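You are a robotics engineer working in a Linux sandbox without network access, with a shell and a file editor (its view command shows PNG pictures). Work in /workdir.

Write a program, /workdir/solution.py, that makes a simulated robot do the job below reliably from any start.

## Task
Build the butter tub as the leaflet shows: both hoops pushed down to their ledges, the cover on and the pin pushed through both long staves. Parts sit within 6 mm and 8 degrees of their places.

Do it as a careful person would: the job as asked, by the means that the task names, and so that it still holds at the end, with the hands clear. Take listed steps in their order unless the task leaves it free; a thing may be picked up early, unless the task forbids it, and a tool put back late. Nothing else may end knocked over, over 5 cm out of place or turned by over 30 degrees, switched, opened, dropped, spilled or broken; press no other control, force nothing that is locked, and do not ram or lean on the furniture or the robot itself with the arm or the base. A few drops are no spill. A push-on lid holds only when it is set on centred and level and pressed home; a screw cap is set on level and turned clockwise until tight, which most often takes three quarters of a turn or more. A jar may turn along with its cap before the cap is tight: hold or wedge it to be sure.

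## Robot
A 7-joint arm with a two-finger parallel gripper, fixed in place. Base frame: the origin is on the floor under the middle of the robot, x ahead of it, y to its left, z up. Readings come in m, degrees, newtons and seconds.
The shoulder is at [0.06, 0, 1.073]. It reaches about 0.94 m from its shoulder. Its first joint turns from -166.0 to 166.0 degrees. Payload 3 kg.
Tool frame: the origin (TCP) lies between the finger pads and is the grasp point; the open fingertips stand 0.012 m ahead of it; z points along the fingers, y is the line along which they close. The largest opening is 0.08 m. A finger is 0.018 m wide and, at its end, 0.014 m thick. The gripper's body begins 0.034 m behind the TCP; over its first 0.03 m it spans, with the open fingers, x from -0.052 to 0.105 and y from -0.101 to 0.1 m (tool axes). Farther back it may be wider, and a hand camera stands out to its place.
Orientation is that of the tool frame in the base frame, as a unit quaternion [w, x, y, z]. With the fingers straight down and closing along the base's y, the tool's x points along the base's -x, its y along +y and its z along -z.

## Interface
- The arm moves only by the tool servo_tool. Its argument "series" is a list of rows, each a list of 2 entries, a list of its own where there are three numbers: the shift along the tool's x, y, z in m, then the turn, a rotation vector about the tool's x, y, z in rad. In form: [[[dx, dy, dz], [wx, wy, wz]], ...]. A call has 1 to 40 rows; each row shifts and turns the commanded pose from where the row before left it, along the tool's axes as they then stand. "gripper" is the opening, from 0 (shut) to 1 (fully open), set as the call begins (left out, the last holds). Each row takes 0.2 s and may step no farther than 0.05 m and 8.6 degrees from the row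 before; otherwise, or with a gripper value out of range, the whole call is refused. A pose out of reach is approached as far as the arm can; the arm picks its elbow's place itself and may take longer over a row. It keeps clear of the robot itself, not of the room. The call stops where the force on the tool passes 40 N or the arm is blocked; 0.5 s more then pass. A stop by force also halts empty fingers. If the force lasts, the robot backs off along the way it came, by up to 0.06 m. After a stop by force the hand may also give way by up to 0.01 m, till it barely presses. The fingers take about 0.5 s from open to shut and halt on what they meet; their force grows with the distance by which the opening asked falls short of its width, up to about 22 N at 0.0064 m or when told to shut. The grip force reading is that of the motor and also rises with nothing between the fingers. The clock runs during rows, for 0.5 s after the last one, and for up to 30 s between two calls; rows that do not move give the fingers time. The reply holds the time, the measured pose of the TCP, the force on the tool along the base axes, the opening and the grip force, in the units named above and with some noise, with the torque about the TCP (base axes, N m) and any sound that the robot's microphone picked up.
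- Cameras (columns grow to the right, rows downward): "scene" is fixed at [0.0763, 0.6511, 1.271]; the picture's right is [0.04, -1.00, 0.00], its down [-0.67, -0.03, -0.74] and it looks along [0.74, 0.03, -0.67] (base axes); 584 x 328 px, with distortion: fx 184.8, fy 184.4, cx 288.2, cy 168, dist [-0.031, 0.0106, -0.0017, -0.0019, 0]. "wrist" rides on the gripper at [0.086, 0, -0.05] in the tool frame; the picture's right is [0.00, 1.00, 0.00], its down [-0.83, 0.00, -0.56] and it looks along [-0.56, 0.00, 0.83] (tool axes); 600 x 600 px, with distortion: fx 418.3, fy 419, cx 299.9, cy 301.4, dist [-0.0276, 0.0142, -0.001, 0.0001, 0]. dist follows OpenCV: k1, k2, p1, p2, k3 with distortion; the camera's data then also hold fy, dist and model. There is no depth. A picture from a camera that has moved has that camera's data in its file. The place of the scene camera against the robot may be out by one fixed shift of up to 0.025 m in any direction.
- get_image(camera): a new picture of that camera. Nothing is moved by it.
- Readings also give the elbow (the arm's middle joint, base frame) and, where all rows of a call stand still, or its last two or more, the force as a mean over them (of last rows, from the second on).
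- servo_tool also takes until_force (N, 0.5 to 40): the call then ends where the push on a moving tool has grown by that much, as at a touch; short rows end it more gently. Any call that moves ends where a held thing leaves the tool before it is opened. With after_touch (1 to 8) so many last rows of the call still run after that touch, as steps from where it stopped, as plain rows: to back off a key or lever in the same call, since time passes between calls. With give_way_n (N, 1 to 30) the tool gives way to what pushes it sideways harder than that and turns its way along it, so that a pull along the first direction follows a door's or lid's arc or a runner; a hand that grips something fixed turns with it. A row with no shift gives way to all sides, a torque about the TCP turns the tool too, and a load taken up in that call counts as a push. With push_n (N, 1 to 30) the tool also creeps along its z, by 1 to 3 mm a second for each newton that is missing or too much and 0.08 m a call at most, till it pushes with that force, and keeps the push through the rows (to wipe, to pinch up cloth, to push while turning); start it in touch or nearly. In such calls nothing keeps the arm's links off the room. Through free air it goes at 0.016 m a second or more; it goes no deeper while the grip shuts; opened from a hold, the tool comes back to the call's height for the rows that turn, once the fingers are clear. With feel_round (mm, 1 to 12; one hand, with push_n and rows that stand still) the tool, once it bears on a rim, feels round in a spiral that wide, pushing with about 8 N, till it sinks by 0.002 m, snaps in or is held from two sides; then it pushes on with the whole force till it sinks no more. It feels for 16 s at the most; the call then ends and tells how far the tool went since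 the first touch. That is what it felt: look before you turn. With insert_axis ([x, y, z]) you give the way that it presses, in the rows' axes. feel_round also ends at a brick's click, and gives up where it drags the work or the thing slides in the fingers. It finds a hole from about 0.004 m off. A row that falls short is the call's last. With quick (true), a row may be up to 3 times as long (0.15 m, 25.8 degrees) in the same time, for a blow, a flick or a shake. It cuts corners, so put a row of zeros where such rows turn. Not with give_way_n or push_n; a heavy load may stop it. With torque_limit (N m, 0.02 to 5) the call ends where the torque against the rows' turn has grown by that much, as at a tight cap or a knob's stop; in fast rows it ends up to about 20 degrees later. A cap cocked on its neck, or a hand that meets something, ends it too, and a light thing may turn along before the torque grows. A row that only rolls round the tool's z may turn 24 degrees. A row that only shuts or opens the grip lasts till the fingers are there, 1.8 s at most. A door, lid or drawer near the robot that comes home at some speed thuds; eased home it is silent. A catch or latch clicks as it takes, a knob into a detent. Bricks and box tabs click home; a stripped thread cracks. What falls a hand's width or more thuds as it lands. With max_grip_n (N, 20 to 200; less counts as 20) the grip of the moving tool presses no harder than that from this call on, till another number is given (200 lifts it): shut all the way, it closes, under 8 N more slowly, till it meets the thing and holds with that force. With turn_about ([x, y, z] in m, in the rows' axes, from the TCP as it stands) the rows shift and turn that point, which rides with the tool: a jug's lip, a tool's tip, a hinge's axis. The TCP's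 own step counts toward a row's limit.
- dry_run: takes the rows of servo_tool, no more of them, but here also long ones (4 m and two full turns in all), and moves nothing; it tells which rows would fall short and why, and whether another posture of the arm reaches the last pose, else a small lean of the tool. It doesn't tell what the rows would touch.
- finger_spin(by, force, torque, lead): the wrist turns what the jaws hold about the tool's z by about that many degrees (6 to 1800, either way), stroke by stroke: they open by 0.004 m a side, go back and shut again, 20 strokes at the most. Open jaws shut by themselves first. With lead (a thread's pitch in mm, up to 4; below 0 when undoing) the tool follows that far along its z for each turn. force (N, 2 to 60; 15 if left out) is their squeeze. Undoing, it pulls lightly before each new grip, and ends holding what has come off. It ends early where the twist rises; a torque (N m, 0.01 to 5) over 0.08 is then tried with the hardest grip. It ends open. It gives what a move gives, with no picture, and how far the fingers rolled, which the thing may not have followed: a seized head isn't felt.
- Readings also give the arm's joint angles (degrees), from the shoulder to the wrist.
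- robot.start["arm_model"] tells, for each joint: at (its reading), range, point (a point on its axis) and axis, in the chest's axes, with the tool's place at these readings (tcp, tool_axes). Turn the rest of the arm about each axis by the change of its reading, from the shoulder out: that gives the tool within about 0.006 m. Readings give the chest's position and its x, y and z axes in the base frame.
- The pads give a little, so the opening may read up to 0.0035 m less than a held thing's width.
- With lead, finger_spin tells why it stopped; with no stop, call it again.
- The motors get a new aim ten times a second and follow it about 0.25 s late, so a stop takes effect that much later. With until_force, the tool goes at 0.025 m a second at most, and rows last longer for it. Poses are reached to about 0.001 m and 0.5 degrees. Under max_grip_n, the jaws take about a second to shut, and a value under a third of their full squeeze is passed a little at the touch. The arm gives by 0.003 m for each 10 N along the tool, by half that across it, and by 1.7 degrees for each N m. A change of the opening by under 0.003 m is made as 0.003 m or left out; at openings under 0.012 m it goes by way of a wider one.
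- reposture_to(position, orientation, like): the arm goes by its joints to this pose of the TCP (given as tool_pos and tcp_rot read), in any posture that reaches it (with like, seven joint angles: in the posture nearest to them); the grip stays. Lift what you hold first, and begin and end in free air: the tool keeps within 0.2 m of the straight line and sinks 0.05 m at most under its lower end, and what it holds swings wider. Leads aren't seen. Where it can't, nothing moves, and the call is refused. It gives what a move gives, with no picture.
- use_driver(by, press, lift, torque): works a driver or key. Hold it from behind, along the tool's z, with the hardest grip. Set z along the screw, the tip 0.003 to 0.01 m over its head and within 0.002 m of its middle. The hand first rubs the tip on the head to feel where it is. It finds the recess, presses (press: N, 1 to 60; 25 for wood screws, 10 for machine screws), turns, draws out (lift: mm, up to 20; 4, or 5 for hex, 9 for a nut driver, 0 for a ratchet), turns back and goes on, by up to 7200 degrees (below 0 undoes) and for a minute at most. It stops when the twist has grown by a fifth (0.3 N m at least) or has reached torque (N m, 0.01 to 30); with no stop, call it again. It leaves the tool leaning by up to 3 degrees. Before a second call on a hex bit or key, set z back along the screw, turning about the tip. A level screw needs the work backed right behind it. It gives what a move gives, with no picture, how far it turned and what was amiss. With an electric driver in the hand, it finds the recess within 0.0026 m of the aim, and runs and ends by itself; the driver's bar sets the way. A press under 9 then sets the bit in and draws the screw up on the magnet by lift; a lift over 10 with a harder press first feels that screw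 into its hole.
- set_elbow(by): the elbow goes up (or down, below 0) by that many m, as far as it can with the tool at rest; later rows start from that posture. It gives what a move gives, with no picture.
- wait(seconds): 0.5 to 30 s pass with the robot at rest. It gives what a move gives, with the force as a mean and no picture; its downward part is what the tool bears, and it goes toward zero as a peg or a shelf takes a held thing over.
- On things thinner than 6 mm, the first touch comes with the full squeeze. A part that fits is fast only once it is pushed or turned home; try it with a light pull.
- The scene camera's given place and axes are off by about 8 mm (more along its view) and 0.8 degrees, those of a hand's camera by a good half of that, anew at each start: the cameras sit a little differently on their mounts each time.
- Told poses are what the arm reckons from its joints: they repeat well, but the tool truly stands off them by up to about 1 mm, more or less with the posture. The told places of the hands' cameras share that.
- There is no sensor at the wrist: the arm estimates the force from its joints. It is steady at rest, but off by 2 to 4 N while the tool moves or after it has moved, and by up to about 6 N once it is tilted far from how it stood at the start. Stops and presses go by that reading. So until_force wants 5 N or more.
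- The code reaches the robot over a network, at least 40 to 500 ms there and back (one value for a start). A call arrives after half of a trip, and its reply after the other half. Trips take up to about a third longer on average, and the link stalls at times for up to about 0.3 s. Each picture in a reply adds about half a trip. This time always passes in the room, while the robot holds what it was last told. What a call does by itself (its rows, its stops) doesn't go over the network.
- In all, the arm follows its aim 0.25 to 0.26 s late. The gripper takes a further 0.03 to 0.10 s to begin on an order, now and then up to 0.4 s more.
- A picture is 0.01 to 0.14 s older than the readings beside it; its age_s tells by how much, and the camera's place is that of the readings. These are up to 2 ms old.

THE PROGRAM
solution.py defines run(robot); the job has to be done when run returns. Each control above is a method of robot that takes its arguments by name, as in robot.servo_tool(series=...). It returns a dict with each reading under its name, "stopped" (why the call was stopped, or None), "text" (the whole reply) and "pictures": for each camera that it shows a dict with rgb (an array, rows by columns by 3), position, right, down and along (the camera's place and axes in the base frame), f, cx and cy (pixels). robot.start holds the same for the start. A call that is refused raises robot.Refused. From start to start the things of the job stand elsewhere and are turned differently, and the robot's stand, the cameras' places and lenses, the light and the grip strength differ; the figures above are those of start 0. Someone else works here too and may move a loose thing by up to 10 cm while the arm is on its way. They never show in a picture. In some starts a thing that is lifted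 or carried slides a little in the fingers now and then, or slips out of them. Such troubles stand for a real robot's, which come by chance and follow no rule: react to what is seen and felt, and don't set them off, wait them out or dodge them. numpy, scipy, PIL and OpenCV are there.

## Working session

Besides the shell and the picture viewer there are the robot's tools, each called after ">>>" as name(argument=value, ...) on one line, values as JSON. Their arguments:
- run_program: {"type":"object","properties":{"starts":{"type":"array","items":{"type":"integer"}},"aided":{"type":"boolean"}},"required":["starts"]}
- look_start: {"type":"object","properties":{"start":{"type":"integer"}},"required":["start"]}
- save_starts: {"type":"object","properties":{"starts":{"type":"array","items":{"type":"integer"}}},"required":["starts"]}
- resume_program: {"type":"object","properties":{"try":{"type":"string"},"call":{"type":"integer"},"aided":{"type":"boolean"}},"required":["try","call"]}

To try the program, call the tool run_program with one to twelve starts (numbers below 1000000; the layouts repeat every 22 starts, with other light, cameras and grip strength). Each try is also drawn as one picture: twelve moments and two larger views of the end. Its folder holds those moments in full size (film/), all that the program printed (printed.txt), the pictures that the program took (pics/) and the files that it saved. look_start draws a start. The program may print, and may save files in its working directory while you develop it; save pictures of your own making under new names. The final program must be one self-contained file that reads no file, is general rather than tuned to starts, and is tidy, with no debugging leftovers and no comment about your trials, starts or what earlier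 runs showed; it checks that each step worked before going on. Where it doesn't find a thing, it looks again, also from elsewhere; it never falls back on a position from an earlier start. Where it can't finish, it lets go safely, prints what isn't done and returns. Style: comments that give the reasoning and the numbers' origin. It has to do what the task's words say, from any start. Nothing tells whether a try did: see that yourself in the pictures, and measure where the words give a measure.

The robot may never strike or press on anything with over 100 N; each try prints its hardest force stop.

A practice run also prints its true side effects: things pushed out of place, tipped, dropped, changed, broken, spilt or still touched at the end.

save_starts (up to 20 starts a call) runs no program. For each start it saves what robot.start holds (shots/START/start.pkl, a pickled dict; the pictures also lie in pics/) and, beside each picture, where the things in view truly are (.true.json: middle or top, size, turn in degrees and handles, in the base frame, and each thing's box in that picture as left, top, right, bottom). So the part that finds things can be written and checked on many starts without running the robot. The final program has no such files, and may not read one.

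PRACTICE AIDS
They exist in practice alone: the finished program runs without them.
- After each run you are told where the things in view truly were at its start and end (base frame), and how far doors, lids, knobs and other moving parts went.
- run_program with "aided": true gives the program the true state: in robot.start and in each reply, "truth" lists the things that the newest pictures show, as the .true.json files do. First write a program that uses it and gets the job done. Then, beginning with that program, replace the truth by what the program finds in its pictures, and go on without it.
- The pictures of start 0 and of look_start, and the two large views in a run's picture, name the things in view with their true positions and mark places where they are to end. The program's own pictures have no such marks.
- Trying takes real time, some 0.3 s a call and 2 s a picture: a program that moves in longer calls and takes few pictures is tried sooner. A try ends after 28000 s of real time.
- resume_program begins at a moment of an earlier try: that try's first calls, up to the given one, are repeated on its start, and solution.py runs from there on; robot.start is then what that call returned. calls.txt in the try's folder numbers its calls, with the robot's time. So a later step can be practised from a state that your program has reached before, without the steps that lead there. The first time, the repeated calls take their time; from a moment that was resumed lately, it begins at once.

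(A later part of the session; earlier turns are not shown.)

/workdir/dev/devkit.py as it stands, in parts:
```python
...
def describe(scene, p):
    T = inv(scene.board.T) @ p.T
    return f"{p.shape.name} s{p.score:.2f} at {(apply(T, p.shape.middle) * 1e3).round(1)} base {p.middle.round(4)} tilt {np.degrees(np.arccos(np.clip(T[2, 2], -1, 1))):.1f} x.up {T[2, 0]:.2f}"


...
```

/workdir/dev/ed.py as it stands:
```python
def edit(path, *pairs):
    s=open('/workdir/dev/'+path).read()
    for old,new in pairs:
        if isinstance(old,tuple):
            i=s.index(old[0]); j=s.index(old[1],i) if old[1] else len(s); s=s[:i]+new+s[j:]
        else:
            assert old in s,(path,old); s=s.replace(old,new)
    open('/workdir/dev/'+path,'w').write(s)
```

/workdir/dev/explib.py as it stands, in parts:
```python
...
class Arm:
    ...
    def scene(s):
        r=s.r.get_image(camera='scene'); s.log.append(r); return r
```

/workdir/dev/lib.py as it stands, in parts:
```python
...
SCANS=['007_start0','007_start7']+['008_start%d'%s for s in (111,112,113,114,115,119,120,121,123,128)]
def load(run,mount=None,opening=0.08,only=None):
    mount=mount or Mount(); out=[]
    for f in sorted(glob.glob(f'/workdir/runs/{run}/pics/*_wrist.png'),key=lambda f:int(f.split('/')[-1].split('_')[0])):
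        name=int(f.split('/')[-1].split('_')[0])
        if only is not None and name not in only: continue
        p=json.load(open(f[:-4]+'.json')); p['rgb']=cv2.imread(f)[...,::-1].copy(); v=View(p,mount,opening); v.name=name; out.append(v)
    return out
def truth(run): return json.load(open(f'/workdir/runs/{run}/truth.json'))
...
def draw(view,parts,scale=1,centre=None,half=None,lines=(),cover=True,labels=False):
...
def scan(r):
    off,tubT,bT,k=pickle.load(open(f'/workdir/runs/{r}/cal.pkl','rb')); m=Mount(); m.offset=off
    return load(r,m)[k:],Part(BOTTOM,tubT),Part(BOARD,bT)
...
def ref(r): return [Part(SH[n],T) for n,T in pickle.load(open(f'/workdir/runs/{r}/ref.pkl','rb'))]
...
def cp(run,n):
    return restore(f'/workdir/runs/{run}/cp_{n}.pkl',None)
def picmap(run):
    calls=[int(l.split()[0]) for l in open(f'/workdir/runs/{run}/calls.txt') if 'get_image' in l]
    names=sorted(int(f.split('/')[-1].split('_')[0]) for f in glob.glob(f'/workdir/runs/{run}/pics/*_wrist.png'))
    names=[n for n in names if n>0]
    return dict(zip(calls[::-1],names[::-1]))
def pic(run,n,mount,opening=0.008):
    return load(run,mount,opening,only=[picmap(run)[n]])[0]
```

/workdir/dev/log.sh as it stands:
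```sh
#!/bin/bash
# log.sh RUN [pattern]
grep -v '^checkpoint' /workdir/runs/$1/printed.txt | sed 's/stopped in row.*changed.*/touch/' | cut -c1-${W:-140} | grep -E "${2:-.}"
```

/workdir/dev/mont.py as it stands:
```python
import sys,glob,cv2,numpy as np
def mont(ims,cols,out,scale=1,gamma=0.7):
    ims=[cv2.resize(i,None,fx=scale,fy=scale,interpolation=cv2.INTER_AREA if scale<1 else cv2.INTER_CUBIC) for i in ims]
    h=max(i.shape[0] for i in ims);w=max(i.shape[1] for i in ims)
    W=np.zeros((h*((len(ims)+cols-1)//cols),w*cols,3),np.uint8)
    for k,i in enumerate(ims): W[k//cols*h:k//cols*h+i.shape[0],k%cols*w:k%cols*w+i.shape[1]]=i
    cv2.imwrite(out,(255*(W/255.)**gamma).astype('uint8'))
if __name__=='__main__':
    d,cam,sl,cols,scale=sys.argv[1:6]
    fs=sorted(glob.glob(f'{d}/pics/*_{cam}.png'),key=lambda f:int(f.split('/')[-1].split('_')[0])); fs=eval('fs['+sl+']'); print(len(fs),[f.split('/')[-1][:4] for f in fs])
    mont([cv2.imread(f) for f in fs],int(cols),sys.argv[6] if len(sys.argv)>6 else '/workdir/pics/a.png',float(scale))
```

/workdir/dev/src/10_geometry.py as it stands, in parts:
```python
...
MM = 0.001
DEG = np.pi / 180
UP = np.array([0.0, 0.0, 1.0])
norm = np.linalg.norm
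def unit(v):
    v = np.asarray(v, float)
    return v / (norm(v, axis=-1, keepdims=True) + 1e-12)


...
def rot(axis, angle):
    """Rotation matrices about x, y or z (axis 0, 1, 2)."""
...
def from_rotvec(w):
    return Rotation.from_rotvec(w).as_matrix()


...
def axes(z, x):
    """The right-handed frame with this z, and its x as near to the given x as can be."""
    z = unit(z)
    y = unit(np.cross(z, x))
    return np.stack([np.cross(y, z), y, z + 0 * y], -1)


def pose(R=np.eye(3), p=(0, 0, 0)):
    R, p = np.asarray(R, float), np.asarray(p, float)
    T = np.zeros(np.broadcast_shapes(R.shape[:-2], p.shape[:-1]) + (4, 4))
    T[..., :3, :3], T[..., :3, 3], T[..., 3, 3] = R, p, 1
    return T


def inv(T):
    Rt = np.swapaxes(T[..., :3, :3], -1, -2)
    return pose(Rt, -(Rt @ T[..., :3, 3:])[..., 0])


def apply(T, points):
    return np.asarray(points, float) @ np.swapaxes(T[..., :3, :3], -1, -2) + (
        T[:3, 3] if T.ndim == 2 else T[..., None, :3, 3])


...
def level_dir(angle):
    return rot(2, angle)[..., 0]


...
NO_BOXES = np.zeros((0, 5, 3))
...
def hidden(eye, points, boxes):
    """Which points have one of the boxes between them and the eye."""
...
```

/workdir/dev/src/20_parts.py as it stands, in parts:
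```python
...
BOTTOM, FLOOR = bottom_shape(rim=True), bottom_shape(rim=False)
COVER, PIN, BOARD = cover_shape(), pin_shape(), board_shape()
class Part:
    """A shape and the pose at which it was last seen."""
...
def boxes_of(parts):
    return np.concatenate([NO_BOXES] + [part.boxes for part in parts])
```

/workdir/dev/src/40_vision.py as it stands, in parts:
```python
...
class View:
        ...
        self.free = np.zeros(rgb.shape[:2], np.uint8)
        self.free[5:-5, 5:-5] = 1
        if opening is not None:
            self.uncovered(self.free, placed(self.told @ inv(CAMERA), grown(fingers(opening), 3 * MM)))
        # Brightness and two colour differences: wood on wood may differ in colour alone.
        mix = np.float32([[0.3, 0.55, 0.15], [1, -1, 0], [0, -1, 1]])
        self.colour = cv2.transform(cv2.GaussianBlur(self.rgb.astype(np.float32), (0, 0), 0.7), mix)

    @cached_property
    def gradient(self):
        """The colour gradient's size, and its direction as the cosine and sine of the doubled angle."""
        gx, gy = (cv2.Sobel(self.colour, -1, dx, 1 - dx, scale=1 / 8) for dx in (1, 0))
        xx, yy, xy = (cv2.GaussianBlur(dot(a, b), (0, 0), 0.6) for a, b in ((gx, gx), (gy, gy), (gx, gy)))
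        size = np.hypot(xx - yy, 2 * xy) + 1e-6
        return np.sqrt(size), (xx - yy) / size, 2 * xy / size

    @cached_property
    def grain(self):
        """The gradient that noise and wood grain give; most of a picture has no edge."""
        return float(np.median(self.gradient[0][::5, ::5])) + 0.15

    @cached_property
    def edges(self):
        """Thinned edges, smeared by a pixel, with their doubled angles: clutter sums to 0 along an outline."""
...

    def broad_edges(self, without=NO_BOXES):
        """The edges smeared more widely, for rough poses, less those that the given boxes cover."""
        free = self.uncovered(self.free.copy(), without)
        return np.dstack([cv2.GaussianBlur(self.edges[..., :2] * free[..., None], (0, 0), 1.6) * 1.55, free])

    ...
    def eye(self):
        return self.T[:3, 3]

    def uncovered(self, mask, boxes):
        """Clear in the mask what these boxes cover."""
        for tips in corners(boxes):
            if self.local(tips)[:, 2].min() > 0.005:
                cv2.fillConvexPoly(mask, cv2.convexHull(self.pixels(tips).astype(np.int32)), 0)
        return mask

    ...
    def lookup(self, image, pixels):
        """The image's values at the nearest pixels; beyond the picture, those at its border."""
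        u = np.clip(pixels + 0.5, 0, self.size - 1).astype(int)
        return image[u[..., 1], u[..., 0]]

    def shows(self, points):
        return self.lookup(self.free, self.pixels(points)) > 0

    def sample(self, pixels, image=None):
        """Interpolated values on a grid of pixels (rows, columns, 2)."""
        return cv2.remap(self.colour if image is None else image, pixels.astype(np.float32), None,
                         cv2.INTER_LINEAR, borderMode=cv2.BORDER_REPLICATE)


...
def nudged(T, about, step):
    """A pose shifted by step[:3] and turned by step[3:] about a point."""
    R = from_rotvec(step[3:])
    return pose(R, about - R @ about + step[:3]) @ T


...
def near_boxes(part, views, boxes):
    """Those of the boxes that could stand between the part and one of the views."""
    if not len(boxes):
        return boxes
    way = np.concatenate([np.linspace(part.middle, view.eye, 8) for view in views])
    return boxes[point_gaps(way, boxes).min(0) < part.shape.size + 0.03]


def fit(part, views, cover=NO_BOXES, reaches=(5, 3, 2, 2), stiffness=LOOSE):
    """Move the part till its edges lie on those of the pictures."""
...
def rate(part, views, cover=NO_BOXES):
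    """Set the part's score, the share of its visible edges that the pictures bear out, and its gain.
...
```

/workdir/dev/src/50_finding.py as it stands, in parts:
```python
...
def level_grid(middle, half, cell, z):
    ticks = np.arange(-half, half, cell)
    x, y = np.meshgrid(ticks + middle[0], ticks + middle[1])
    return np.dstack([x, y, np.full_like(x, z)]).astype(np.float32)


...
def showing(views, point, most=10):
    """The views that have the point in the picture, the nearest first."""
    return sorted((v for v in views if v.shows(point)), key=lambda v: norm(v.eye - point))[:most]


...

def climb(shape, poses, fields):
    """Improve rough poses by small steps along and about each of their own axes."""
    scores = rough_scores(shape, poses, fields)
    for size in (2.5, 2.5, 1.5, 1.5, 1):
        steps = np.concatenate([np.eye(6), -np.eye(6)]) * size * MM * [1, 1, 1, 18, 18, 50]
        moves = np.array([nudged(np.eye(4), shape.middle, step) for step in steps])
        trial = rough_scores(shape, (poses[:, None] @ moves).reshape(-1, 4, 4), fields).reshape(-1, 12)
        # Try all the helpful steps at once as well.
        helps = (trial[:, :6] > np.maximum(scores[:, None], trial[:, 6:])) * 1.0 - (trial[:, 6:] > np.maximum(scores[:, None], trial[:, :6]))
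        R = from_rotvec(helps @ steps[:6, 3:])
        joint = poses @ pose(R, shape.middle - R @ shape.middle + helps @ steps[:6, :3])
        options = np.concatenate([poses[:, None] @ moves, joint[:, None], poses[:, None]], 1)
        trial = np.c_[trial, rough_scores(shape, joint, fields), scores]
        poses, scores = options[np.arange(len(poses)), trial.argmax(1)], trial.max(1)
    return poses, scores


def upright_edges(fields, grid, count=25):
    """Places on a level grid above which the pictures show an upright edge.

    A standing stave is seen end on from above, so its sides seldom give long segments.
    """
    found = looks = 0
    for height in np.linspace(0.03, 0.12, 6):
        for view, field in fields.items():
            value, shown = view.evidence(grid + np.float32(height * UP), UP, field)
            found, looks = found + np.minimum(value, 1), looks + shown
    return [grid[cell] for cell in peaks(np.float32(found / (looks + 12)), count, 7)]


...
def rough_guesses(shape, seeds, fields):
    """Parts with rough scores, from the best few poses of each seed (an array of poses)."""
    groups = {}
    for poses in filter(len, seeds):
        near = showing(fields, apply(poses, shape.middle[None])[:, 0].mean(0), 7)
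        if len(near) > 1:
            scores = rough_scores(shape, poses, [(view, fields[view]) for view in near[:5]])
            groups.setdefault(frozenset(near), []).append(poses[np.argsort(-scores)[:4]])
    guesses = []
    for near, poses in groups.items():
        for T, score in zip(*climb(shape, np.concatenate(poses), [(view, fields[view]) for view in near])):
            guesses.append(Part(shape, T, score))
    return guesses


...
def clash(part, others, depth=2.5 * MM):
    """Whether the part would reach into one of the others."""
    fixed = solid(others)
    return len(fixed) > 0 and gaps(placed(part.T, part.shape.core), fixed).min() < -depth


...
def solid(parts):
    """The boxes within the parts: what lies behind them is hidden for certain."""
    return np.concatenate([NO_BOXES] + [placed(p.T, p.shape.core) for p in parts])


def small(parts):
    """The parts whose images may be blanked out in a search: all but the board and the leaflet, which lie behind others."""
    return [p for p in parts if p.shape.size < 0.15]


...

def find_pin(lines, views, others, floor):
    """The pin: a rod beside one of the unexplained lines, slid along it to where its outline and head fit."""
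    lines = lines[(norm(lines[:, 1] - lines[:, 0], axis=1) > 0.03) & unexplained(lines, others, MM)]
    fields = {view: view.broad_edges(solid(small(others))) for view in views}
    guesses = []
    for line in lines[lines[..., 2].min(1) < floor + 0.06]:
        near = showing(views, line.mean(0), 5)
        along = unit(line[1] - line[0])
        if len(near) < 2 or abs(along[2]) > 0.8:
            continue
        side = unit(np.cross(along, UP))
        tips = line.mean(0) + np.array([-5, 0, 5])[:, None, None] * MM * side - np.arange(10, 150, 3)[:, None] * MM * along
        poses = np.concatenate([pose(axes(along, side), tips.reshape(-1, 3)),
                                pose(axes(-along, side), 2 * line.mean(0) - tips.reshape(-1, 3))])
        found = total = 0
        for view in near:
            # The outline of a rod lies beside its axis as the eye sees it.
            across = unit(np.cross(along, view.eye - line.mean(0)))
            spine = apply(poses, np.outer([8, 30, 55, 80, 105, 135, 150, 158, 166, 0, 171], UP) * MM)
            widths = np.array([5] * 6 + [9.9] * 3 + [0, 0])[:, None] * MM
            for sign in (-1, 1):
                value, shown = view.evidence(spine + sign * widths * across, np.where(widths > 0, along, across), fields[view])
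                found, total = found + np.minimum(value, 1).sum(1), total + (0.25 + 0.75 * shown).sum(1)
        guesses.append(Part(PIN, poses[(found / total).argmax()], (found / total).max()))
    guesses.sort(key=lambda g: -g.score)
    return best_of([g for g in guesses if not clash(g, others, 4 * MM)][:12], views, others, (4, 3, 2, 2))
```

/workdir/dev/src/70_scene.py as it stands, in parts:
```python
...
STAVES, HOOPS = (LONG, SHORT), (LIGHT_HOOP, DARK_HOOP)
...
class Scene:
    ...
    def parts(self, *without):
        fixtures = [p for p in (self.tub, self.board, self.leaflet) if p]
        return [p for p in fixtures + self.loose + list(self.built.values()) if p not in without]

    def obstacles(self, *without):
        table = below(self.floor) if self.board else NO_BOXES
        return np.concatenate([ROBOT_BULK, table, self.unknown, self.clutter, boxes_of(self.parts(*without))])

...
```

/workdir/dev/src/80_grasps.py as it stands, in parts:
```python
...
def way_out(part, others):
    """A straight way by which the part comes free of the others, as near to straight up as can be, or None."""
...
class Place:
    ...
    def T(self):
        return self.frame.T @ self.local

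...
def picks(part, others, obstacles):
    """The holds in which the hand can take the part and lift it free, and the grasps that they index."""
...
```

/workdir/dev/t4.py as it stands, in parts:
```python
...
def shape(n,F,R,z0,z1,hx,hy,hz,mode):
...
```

```bash
cd /workdir/dev; W=170 ./log.sh 025_start0 | head -70
```

```text
   tub True s0.44 [-0.  -0.2 -0. ] [-0.   0.   0.2]
   tub True s0.46 [-0. -0. -0.] [-0.  0. -0.]
  TUB doubt [] 0:0.54(-2.0,0.1) 1:0.57(-1.7,-0.2) 2:0.51(-1.7,-0.1) 3:0.44(-1.9,0.1) 4:0.67(-1.9,0.0) 5:0.54(-2.1,-0.1) 6:0.44(-1.6,0.3) 7:0.49(-1.6,-0.2) 8:0.46(-1.7,0.0
[857 t1421 c1] MOVE cover (364,64,16) up [-0.  0.  1.] -> slide (347,47,16) cinf
   update cover True s0.57 2 [ 0.5 -0.1 -0.9] [-0.6  0.  -0. ]
   glance [ 0.4  0.1 -0.6]
   feel short 8.4 F [-1.7 -0.8  2.3] touch
   feel short 2.4 F [ 3.3 -0.2  4.3] None
   update cover True s0.49 2 [-0.7 -4.6 -0.4] [ 0.5 -0.1 -0.2]
[879 t1458 c2] MOVE cover (350,51,16) up [0.   0.01 1.  ] -> slide (350,51,16) cinf
   update cover True s0.49 2 [-0.  0.  0.] [ 0. -0. -0.]
   glance [ 0.3  0.  -0.3]
   feel short 7.8 F [-5.5 -2.5  5.6] touch
   feel short 2.1 F [-3.8 -0.7  7.5] None
   update cover True s0.58 2 [-0.9  0.6 -1. ] [-0.5  0.3  0.5]
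[895 t1489 c3] MOVE cover (350,50,15) up [-0.   -0.01  1.  ] -> None (165,-150,16) c3.3
   update cover True s0.58 2 [-0.  0.  0.] [-0. -0. -0.]
  take w16 at [-18.   0.  34.] way [ 0.5   0.   -0.87] down -0.86 
   glance [0.  0.  0.4]
   held s0.42   [907 t1507 c4] in hand gap 15.6 True [ 0.6 -0.2  0.5] [ 0.2 -0.2  0. ]
   held s0.43   [913 t1520 c4] in hand gap 15.6 True [ 0.4  0.5 -0.3] [-0.2  0.5  0.5]
   feel short 3.3 F [ 1.2 -0.8  0.8] touch
[916 t1529 c5] MOVE cover (165,-150,15) up [-0. -0.  1.] -> cover (0,-1,138) c0.1
   update cover True s0.64 2 [-0.7  0.7  0.3] [-0.2  0.2 -0.7]
  take w16 at [ 0.  0. 32.] way [ 0.  0. -1.] down -1.00 
   glance [-0.1  0.1  0. ]
   held s0.47   [934 t1557 c5] in hand gap 15.6 True [-0.3  0.9 -0.1] [ 0.  -0.2  0.1]
   held s0.54   [939 t1567 c6] in hand gap 15.6 True [-0.6 -0.6  0.4] [ 0.1 -0.3 -0. ]
   tub True s0.54 [ 0.4 -0.1  0. ] [ 0. -0. -0.]
   held s0.58   [942 t1572 c6] in hand gap 15.6 True [2.5 0.  0.1] [ 0.3 -5.2 -0.1]
   tub True s0.45 [-0.3 -0.  -0. ] [ 0. -0. -0.]
  [943 t1574 c6] ENTER FAILED
   held s0.61   [949 t1584 c7] in hand gap 15.6 True [ 0.6  0.6 -0.3] [-0.1  0.2  0.1]
   tub True s0.45 [-0.6  0.6 -0. ] [ 0. -0.  0.]
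   held s0.64   [952 t1589 c7] in hand gap 15.6 True [ 0.1 -0.2 -0.1] [0.1 0.  0.1]
   tub True s0.40 [ 0.1 -0.3  0. ] [0. 0. 0.]
   feel short 7.4 F [-1.9  0.  -0.4] touch
   held s0.61   [955 t1595 c7] in hand gap 15.6 True [-0.4 -0.   0. ] [-0.3 -0.4 -0.3]
   tub True s0.24 [0.1 0.5 0. ] [-0.  0.  0.]
   tub True s0.42 [ 0.3 -0.4 -0. ] [-0.   0.  -0.1]
   tub True s0.45 [-0.1  0.1 -0. ] [-0.   0.  -0.1]
  TUB doubt [8] 0:0.63(-1.6,0.0) 1:0.36(-0.5,2.4) 2:0.41(-2.0,-2.2) 3:0.36(-2.8,-1.3) 4:0.45(-2.7,2.0) 5:0.56(-2.2,0.2) 6:0.44(-1.6,0.3) 7:0.38(-2.7,1.6) 8:0.46(-1.7,0.0)
   update cover True s0.50 3 [-0.   0.3 -0.1] [-0.1  0.7  0.1]
[968 t1617 c9] MOVE pin (-155,130,3) up [-0.    0.99  0.11] -> None (215,-200,8) c2.9
   update pin True s0.60 2 [-0.  -3.6  0.1] [-1.   0.2 -2.2]
  take w10 at [-12.   0.  67.] way [ 0.71  0.   -0.71] down -0.79 shallow
   glance [ 0.2 -0.3 -0.5]
   feel short 2.1 F [-2.1 -1.6  0.1] touch
   held s0.80   [991 t1655 c10] in hand gap 9.0 True [-0.6  3.6  0.1] [1.8 0.6 0.2]
Trouble: held as it is, the pin cannot be put there.
Trouble: held as it is, the pin cannot be put there.
Trouble: held as it is, the pin cannot be put there.
   feel short 40.8 F [-1.1  0.4 -1.5] touch
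[1017 t1699 c11] SEARCH 7 missing {} strays 1
   tub True s0.44 [-0.1 -0.3 -0. ] [0. 0. 0.]
   tub True s0.47 [-0. -0. -0.] [0. 0. 0.]
  TUB doubt [7] 0:0.54(-1.5,-0.2) 1:0.38(-2.2,-1.3) 2:0.45(-3.5,-0.3) 3:0.30(-1.6,1.0) 4:0.45(-2.7,2.0) 5:0.55(-2.1,0.6) 6:0.44(-1.6,0.3) 7:0.38(-2.7,1.6) 8:0.41(-2.1,0.1
   update cover True s0.48 3 [ 0.1 -0.1  0.2] [ 0.2 -0.3  0.2]
[1026 t1712 c12] MOVE pin (-306,5,27) up [-0.    1.    0.01] -> pin (5,-1,165) c0.4
   update pin True s0.61 2 [ 0.5  0.8 -0.2] [ 0.3 -0.1  0.2]
  take w20 at [ -4.   0. 162.] way [ 0.87  0.   -0.5 ] down -0.78 
   glance [ 0.2  0.1 -0. ]
   feel short 1.8 F [-2.3 -0.8 -0.1] None
   held s0.58   [1043 t1736 c13] in hand gap 18.8 True [-0.2  0.8 -0.3] [0.6 0.9 3.5]
Trouble: held as it is, the pin cannot be put there.
Trouble: held as it is, the pin cannot be put there.
Trouble: held as it is, the pin cannot be put there.
   feel short 65.8 F [-1.2 -1.  -1.2] touch
   feel short 1.5 F [ 0.7 -1.  -2.7] None
[1069 t1779 c14] SEARCH 7 missing {} strays 1
```

View /workdir/runs/025_start0/film.png

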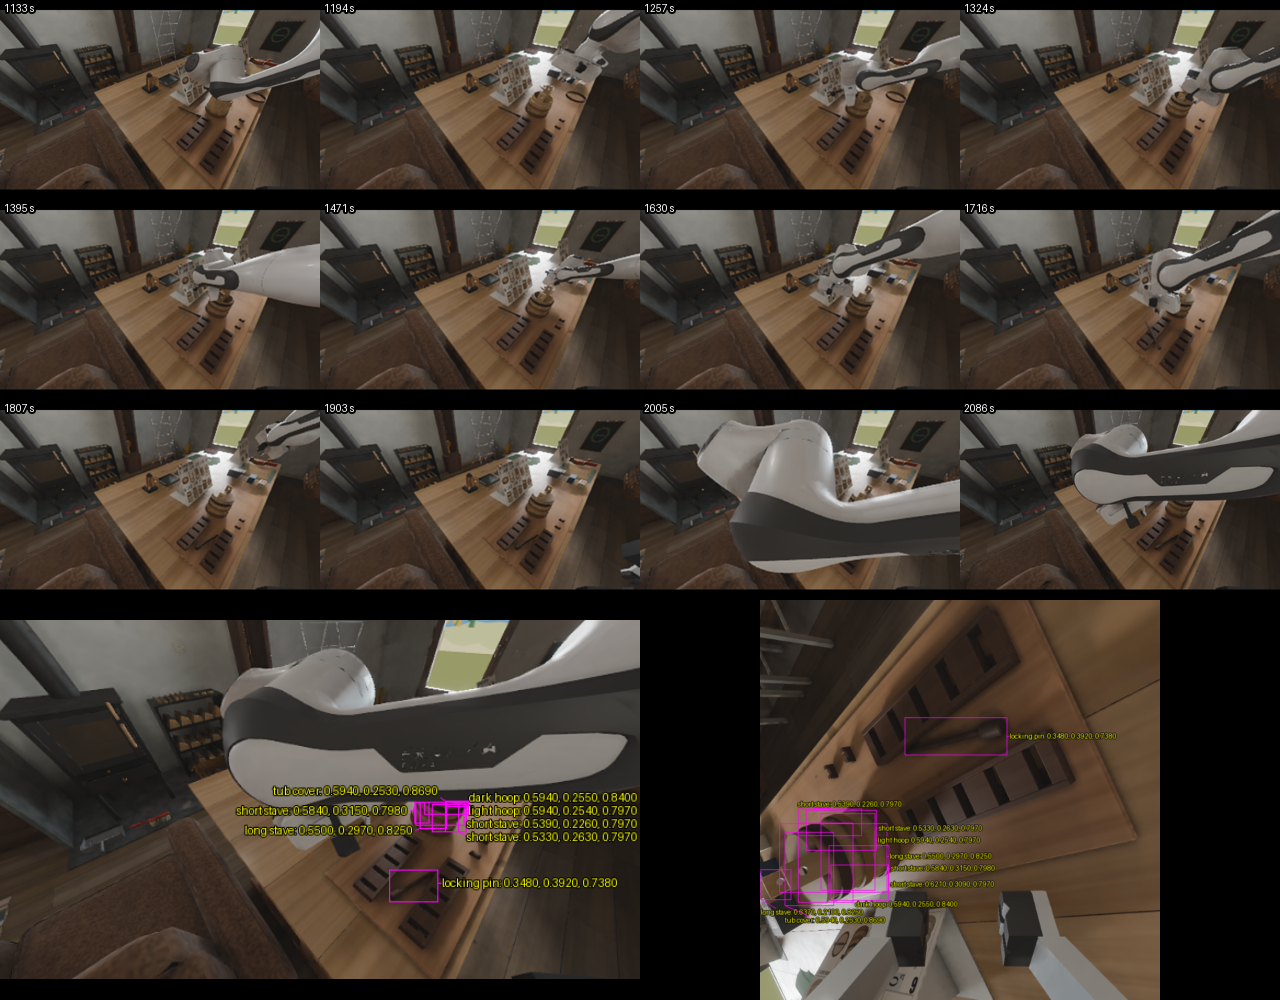

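```bash
cd /workdir/dev; cat > t5.py <<'E'
from lib import *
run='025_start0'
job=cp(run,1140); sc=job.scene; m=job.arm.mount
pin=[p for p in sc.loose if p.shape is PIN][0]
print(describe(sc,pin), pin.T[:3,2], 'strays', apply(inv(sc.board.T),sc.strays.reshape(-1,3))*1e3)
print(way_out(pin,sc.parts(pin)))
obs=sc.obstacles(pin); st,g=picks(pin,sc.parts(pin),obs); print(len(st))
ks=sorted(picmap(run)); 
vs=[pic(run,n,m,0.025) for n in ks if 1045<n<1070]
ims=[]
for v in vs[:6]:
    ims.append(draw(v,[pin],2,pin.middle,140,lines=sc.strays))
mont(ims,3,'/workdir/pics/a.png',1,1)
E
python t5.py
```

```text
pin s0.39 at [-179.9 -244.2   -8.9] base [0.2941 0.209  0.7208] tilt 90.5 x.up -0.09 [ 0.7073 -0.7068 -0.0082] strays [[  -5.416  -110.7764   24.6421]
 [  -0.7973 -139.6516   26.0277]]
[0.   0.   0.06]
0
```

View /workdir/pics/a.png

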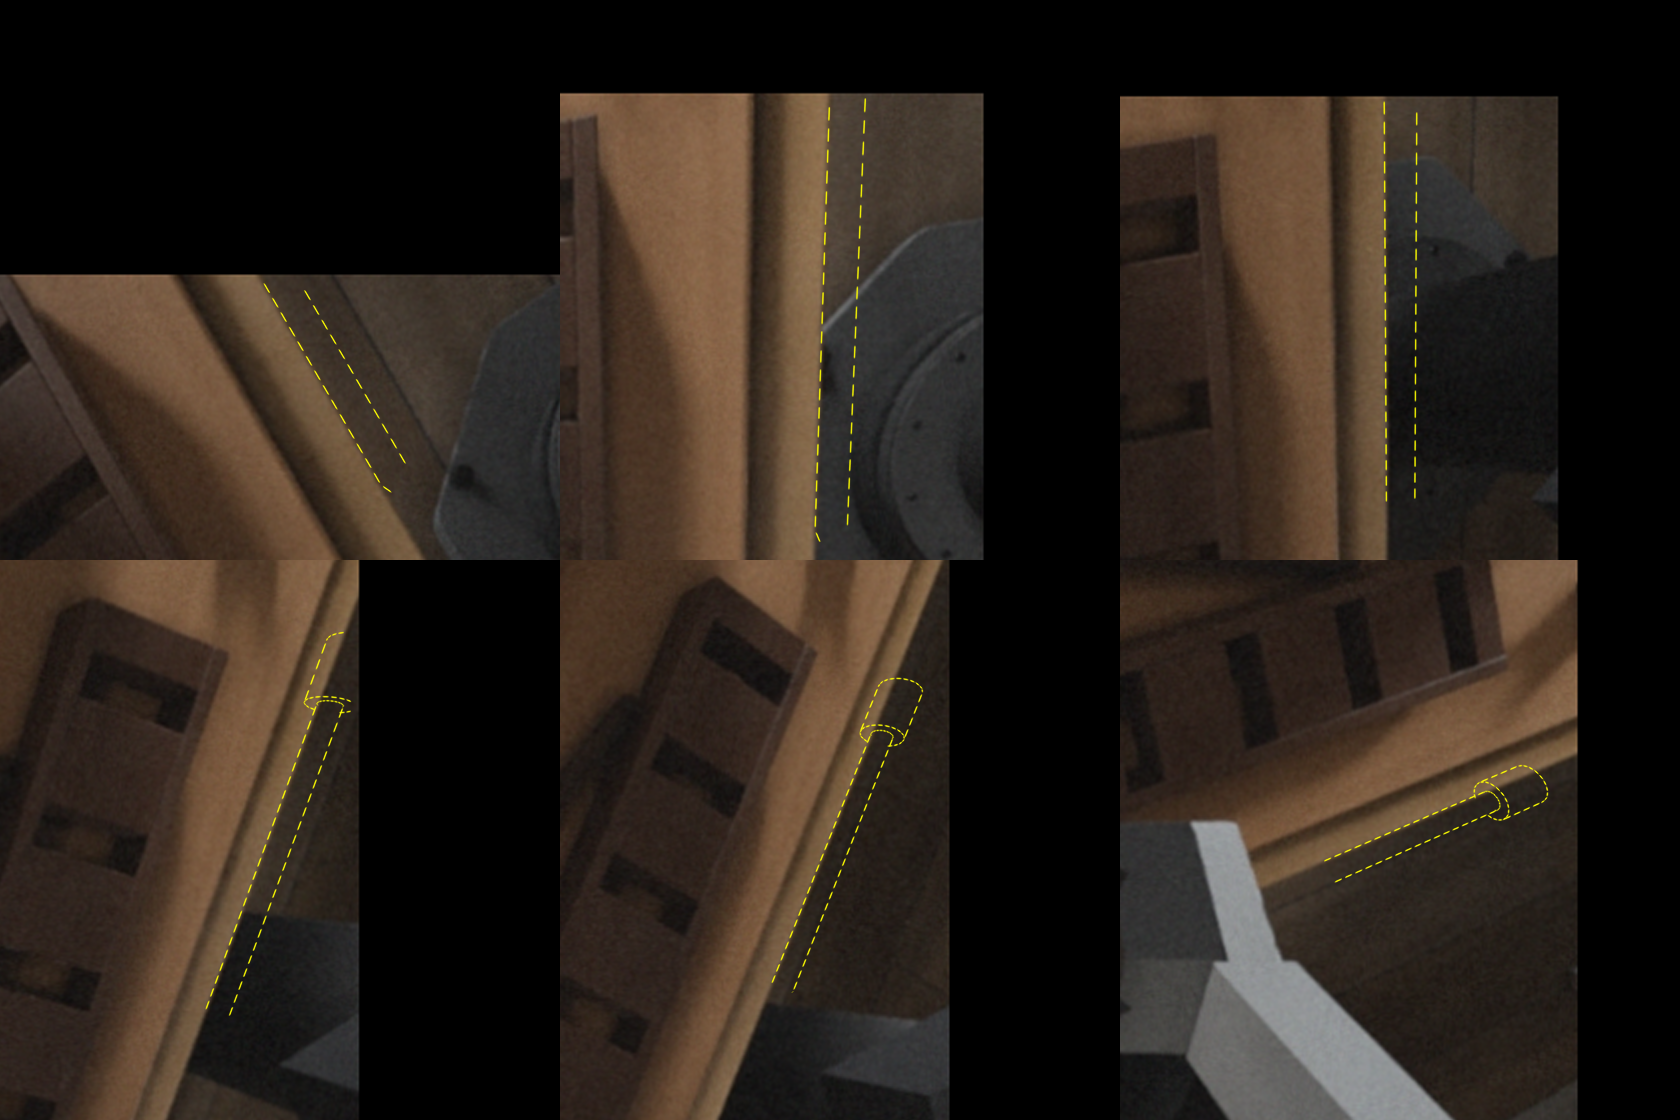

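```bash
cd /workdir/dev; cat > t5.py <<'E'
from lib import *
for s in range(22):
    f=glob.glob(f'/workdir/shots/{s}/pics/*scene.true.json')+glob.glob(f'/workdir/shots/{s}/*scene.true.json')
    d=json.load(open(f[0])); d=d if isinstance(d,list) else d.get('things',d)
    t=[x for x in d if x['name']=='tub bottom']; p=[x for x in d if 'pin' in x['name']]; b=[x for x in d if 'board' in x['name']]
    if t and p and b:
        R=rot(2,b[0]['yaw']*DEG); print(s,((np.array(p[0]['centre'])-t[0]['centre'])@R*1e3+[0,0,14]).round(),(p[0]['yaw']-b[0]['yaw'])%360,p[0]['tilt'],end=' | ')
print()
run='025_start0'
job=cp(run,1140); sc=job.scene; m=job.arm.mount
ks=sorted(picmap(run)); 
vs=[pic(run,n,m,0.025) for n in ks if 1045<n<1070]
ims=[draw(v,[],1.4,(0.348,0.392,0.738),150) for v in vs[:4]]
for r in ('008_start119','008_start128','007_start7'):
    V,tub,b=scan(r); T=truth(r); c=np.array([x for x in T if 'pin' in x['name']][0]['centre'])
    ims+=[draw(v,[],1.4,c,150) for v in showing(V,c,4)]
mont(ims,4,'/workdir/pics/a.png',1,1)
E
python t5.py
```

```text
0 [-155.  128.    3.] 277.0 6 | 1 [  67. -166.    7.] 128.0 2 | 3 [ -14. -160.   17.] 0.0 0 | 4 [ -13. -159.   17.] 0.0 0 | 6 [  59. -120.    8.] 195.0 30 | 8 [ 174. -151.    7.] 110.0 2 | 9 [ -13. -161.   17.] 0.0 0 | 10 [ 144. -144.    8.] 3.0 2 | 11 [ -13. -161.   17.] 0.0 0 | 12 [ 113. -116.    8.] 9.0 2 | 13 [ -13. -161.   17.] 0.0 0 | 14 [ -13. -160.   17.] 0.0 0 | 16 [ -13. -161.   17.] 0.0 0 | 17 [  52. -137.    8.] 172.0 2 | 19 [ -13. -161.   17.] 0.0 0 | 20 [ -13. -161.   17.] 0.0 0 | 21 [ -13. -161.   17.] 0.0 0 | 
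```

View /workdir/pics/a.png

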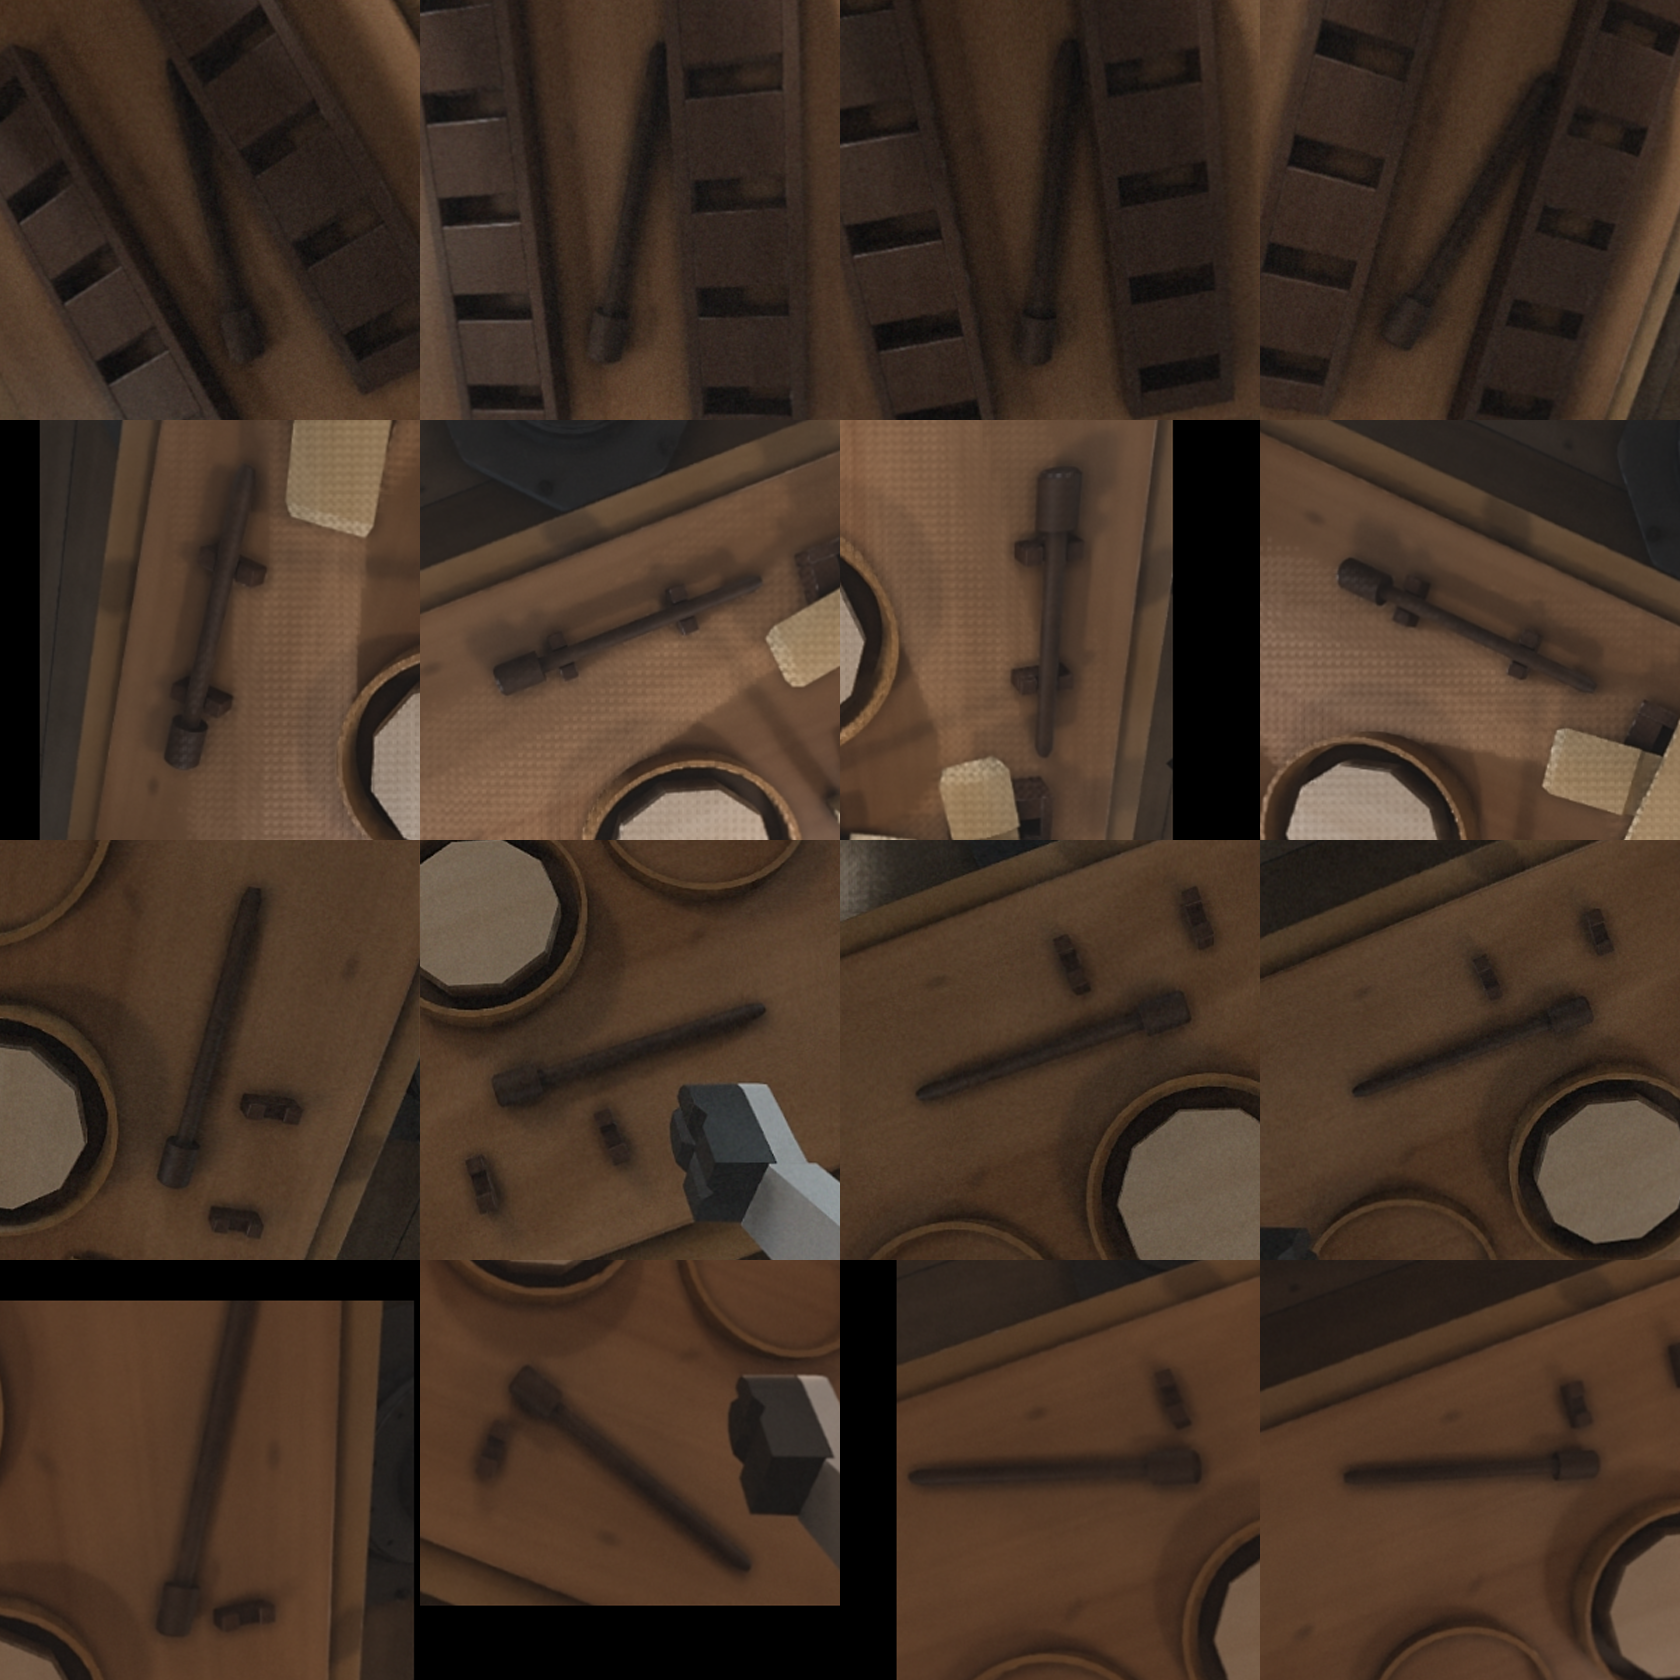

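```bash
cd /workdir/dev; cat > e1.py <<'E'
from ed import edit
edit('src/40_vision.py',
('''    def broad_edges(self''','''    @cached_property
    def dullness(self):
        """High where the picture is dark and grey. A shadow darkens the wood but leaves its hue."""
        red, _, blue = cv2.split(np.log(cv2.GaussianBlur(self.rgb.astype(np.float32), (0, 0), 1) + 4))
        return blue - 2 * red

    def broad_edges(self'''))
edit('src/50_finding.py',
(('def climb(shape','def upright_edges'),'''def climb(shape, poses, merit, sizes=(2.5, 2.5, 1.5, 1.5, 1)):
    """Improve rough poses by small steps (sizes, in mm) along and about each of their own axes."""
    scores = merit(poses)
    for size in sizes:
        steps = np.concatenate([np.eye(6), -np.eye(6)]) * size * MM * [1, 1, 1, 18, 18, 50]
        moves = np.array([nudged(np.eye(4), shape.middle, step) for step in steps])
        trial = merit((poses[:, None] @ moves).reshape(-1, 4, 4)).reshape(-1, 12)
        # Try all the helpful steps at once as well.
        ahead, back = trial[:, :6], trial[:, 6:]
        helps = np.sign(ahead - back) * (np.maximum(ahead, back) > scores[:, None])
        R = from_rotvec(helps @ steps[:6, 3:])
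        joint = poses @ pose(R, shape.middle - R @ shape.middle + helps @ steps[:6, :3])
        options = np.concatenate([poses[:, None] @ moves, joint[:, None], poses[:, None]], 1)
        trial = np.c_[trial, merit(joint), scores]
        poses, scores = options[np.arange(len(poses)), trial.argmax(1)], trial.max(1)
    return poses, scores


'''),
('''        for T, score in zip(*climb(shape, np.concatenate(poses), [(view, fields[view]) for view in near])):
            guesses.append(Part(shape, T, score))
''','''        merit = partial(rough_scores, shape, fields=[(view, fields[view]) for view in near])
        guesses += [Part(shape, T, score) for T, score in zip(*climb(shape, np.concatenate(poses), merit))]
'''))
s=open('src/50_finding.py').read()
s=s[:s.index('def find_pin(')]+'''def pin_scores(poses, views, cover=NO_BOXES):
    """How much duller than its surroundings the pin would be at these poses (0 to 1); its own shadow blurs its edges.

    Both sides of the shaft, both sides of the head and the two ends are scored apart, so that no mere line passes.
    """
    heights = np.r_[np.linspace(14, 136, 8), 150, 158, 166]
    radii = np.where(heights < 145, 5, 9.9)
    # Pairs of points within and without the outline, as (height, distance from the axis), and the region of each pair.
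    pairs = np.array([[(z, side * (r - 2.2)), (z, side * (r + 3.5))] for side in (-1, 1) for z, r in zip(heights, radii)]
                     + [[(4, 0), (-5, 0)], [(168, 0), (179, 0)], [(149, 8), (138, 9.5)], [(149, -8), (138, -9.5)]]) * MM
    regions = np.eye(5)[np.r_[[0] * 8, [1] * 3, [2] * 8, [3] * 3, [4] * 4]]
    along = poses[:, None, None, :3, 2]
    spine = poses[:, None, None, :3, 3] + pairs[..., :1] * along
    found = total = 0
    for view in views:
        points = spine + pairs[..., 1:] * unit(np.cross(along, view.eye - spine))
        inside, outside = np.moveaxis(view.sample(view.pixels(points).reshape(len(poses), -1, 2), view.dullness).reshape(len(poses), -1, 2), 2, 0)
        shown = view.shows(points).all(2) & ~hidden(view.eye, points[:, :, 0].reshape(-1, 3), cover).reshape(len(poses), -1)
        found, total = found + np.tanh((inside - outside) / 0.5) * shown, total + shown + 0.1
    shares = found @ regions / (total @ regions)
    return 0.5 * shares.mean(1) + 0.5 * shares.min(1)


def dull_rods(views, middle, half, z, without, cell=2.5 * MM):
    """Poses of a level pin at this height along the dullest narrow strips, with the head at either end."""
    grid = level_grid(middle, half, cell, z)
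    found = looks = 0
    for view in views:
        pixels = view.pixels(grid)
        shown = view.lookup(view.uncovered(view.free.copy(), without), pixels) * np.float32(norm(view.eye - grid, axis=2) ** -3)
        found, looks = found + view.sample(pixels, view.dullness) * shown, looks + shown
    flat = np.where(looks > 0, found / np.maximum(looks, 1e-6), np.nan).astype(np.float32)
    best, yaws = np.zeros(flat.shape, np.float32), np.zeros(flat.shape)
    for yaw in np.arange(60) * 3 * DEG:
        step = np.round(level_dir(yaw + np.pi / 2)[1::-1] * 0.012 / cell).astype(int)
        ridge = np.minimum(flat - np.roll(flat, step, (0, 1)), flat - np.roll(flat, -step, (0, 1)))
        xy = np.round(np.linspace(-0.08, 0.08, 64)[:, None] * level_dir(yaw)[:2] / cell).astype(int)
        kernel = np.zeros((2 * np.abs(xy).max() + 1,) * 2, np.float32)
        np.add.at(kernel, tuple((xy[:, ::-1] + np.abs(xy).max()).T), 1)
        match = cv2.filter2D(np.tanh(np.nan_to_num(ridge) / 0.5), -1, kernel, borderType=cv2.BORDER_CONSTANT)
        best, yaws = np.maximum(best, match), np.where(match > best, yaw, yaws)
    return [pose(axes(side * level_dir(yaws[cell]), -UP), grid[cell]) @ pose(p=-PIN.middle)
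            for cell in peaks(best, 8, 21) for side in (-1, 1)]


def best_pin(guesses, views, others):
    """The best pin near one of the guesses, which are also tried slid and tipped; None if it would reach into another part."""
    moves = [nudged(np.eye(4), PIN.middle, np.array([0, 0, slide * MM, 0, tip * DEG, 0]))
             for slide in range(-36, 37, 4) for tip in (0, -7, 7, -16, 16)]
    found = []
    for T in guesses:
        near = showing(views, apply(T, PIN.middle), 6)
        if len(near) > 1:
            merit = partial(pin_scores, views=near, cover=near_boxes(Part(PIN, T), near, solid(small(others))))
            poses = T @ np.array(moves)
            poses, scores = climb(PIN, poses[np.argsort(-merit(poses))[:2]], merit, (3, 3, 2, 2, 1, 1, 0.5))
            found.append(Part(PIN, poses[scores.argmax()], scores.max()))
    return max((pin for pin in found if not clash(pin, others)), key=lambda pin: pin.score, default=None)


def find_pin(views, others, middle, half, floor):
    """The pin on the table, on the board, on its rests or leaning on something; or None."""
    taken = boxes_of(p for p in others if p.shape in STAVES + HOOPS + (COVER, BOTTOM))
    pin = best_pin([T for z in (7, 17, 27, 40) for T in dull_rods(views, middle, half, floor + z * MM, taken)], views, others)
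    return pin if pin and pin.score > 0.0 else None
'''
open('src/50_finding.py','w').write(s)
E
python e1.py; cat > t5.py <<'E'
from lib import *
def test(name,V,others,b,c):
    t=time.time()
    others=[p for p in others if p.shape is not PIN]
    fl=b.T[2,3]-0.01
    taken=boxes_of(p for p in others if p.shape in STAVES+HOOPS+(COVER,BOTTOM))
    G=[T for z in (7,17,27,40) for T in dull_rods(V,b.T[:3,3],0.6,fl+z*MM,taken)]
    t1=time.time()-t
    P=list(filter(None,[best_pin([T],V,others) for T in G]))
    good=[p for p in P if norm(p.middle-c)<0.008]; bad=[p for p in P if norm(p.middle-c)>0.03]
    g=max(good,key=lambda p:p.score,default=None); w=max(bad,key=lambda p:p.score)
    s=f'{name} t{t1:.1f}/{time.time()-t:.1f} n{len(good)} bad {w.score:.2f} at {(apply(inv(b.T),w.middle)*1e3).round()} '
    if g:
        near=showing(V,g.middle,6); e=rate(fit(Part(PIN,g.T),near,NO_BOXES,(3,2,2)),near)
        s+=f'good {g.score:.2f} err {((g.middle-c)*1e3).round(1)} edge {e.score:.2f} err {((e.middle-c)*1e3).round(1)} reg {pin_scores(e.T[None],near)[0]:.2f}'
    print(s,flush=True)
run='025_start0'
job=cp(run,1140); sc=job.scene; m=job.arm.mount
vs=[pic(run,n,m,0.025) for n in sorted(picmap(run)) if 1045<n<1070]
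test(run,vs,sc.parts(),sc.board,np.array((0.348,0.392,0.738)))
for r in SCANS:
    V,tub,b=scan(r); T=truth(r); c=np.array([x for x in T if 'pin' in x['name']][0]['centre'])
    try: o=ref(r)
    except Exception: o=[]
    test(r,V,o+[tub,b],b,c)
E
python t5.py
```

```text
025_start0 t3.2/5.4 n1 bad 0.33 at [-265.  -52.   24.] good 0.52 err [-4.8  2.6 -0.7] edge 0.12 err [-4.2  1.7  0.5] reg 0.51
007_start0 t4.7/8.0 n4 bad 0.40 at [ 109. -217.   36.] good 0.60 err [ 0.  -2.  -1.7] edge 0.48 err [0.2 0.  0.1] reg 0.53
007_start7 t4.1/6.6 n5 bad 0.28 at [432. -19.  12.] good 0.71 err [-1.6  2.3 -3.7] edge 0.45 err [ 0.2  1.4 -4.2] reg 0.68
008_start111 t4.0/6.7 n2 bad 0.39 at [-305.  -31.   17.] good 0.67 err [ 0.9  0.8 -3.7] edge 0.58 err [ 1.1  0.7 -1.2] reg 0.65
008_start112 t4.0/6.5 n2 bad 0.42 at [ 65. 215.  -3.] good 0.61 err [-2.4  0.6 -2.2] edge 0.69 err [-1.5  0.7 -0.5] reg 0.60
008_start113 t4.2/6.9 n1 bad 0.35 at [433. -73.   4.] good 0.57 err [-0.1  0.7 -5.8] edge 0.64 err [-0.1  1.3 -1.6] reg 0.54
008_start114 t4.0/6.6 n1 bad 0.40 at [  17. -164.   18.] good 0.55 err [ 2.7 -1.3 -0.2] edge 0.63 err [ 0.3  1.  -0. ] reg 0.55
008_start115 t4.1/7.0 n1 bad 0.43 at [ 196. -219.    6.] good 0.37 err [ 0.2 -0.3 -2.4] edge 0.51 err [-1.7  0.3 -0.7] reg 0.32
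008_start119 t4.0/6.5 n3 bad 0.36 at [ 323. -218.   27.] good 0.55 err [ 2.6 -2.5 -0.4] edge 0.45 err [ 0.4 -0.   0.1] reg 0.55
008_start120 t3.8/6.0 n3 bad 0.34 at [ 426. -120.   37.] good 0.78 err [-2.5  1.6 -0.4] edge 0.63 err [-0.4  1.4 -1. ] reg 0.75
008_start121 t3.9/6.3 n2 bad 0.45 at [428. -48.  25.] good 0.58 err [-1.9 -1.3 -3.2] edge 0.69 err [-1.8  1.   0.9] reg 0.57
008_start123 t3.8/6.0 n2 bad 0.40 at [  20. -161.   29.] good 0.58 err [-1.2  1.5 -5.4] edge 0.55 err [-0.6  1.7 -3.4] reg 0.56
008_start128 t3.9/5.8 n2 bad 0.31 at [ 425. -143.   31.] good 0.73 err [-1.7  1.4 -0.6] edge 0.53 err [ 0.6  0.3 -0.7] reg 0.69
```

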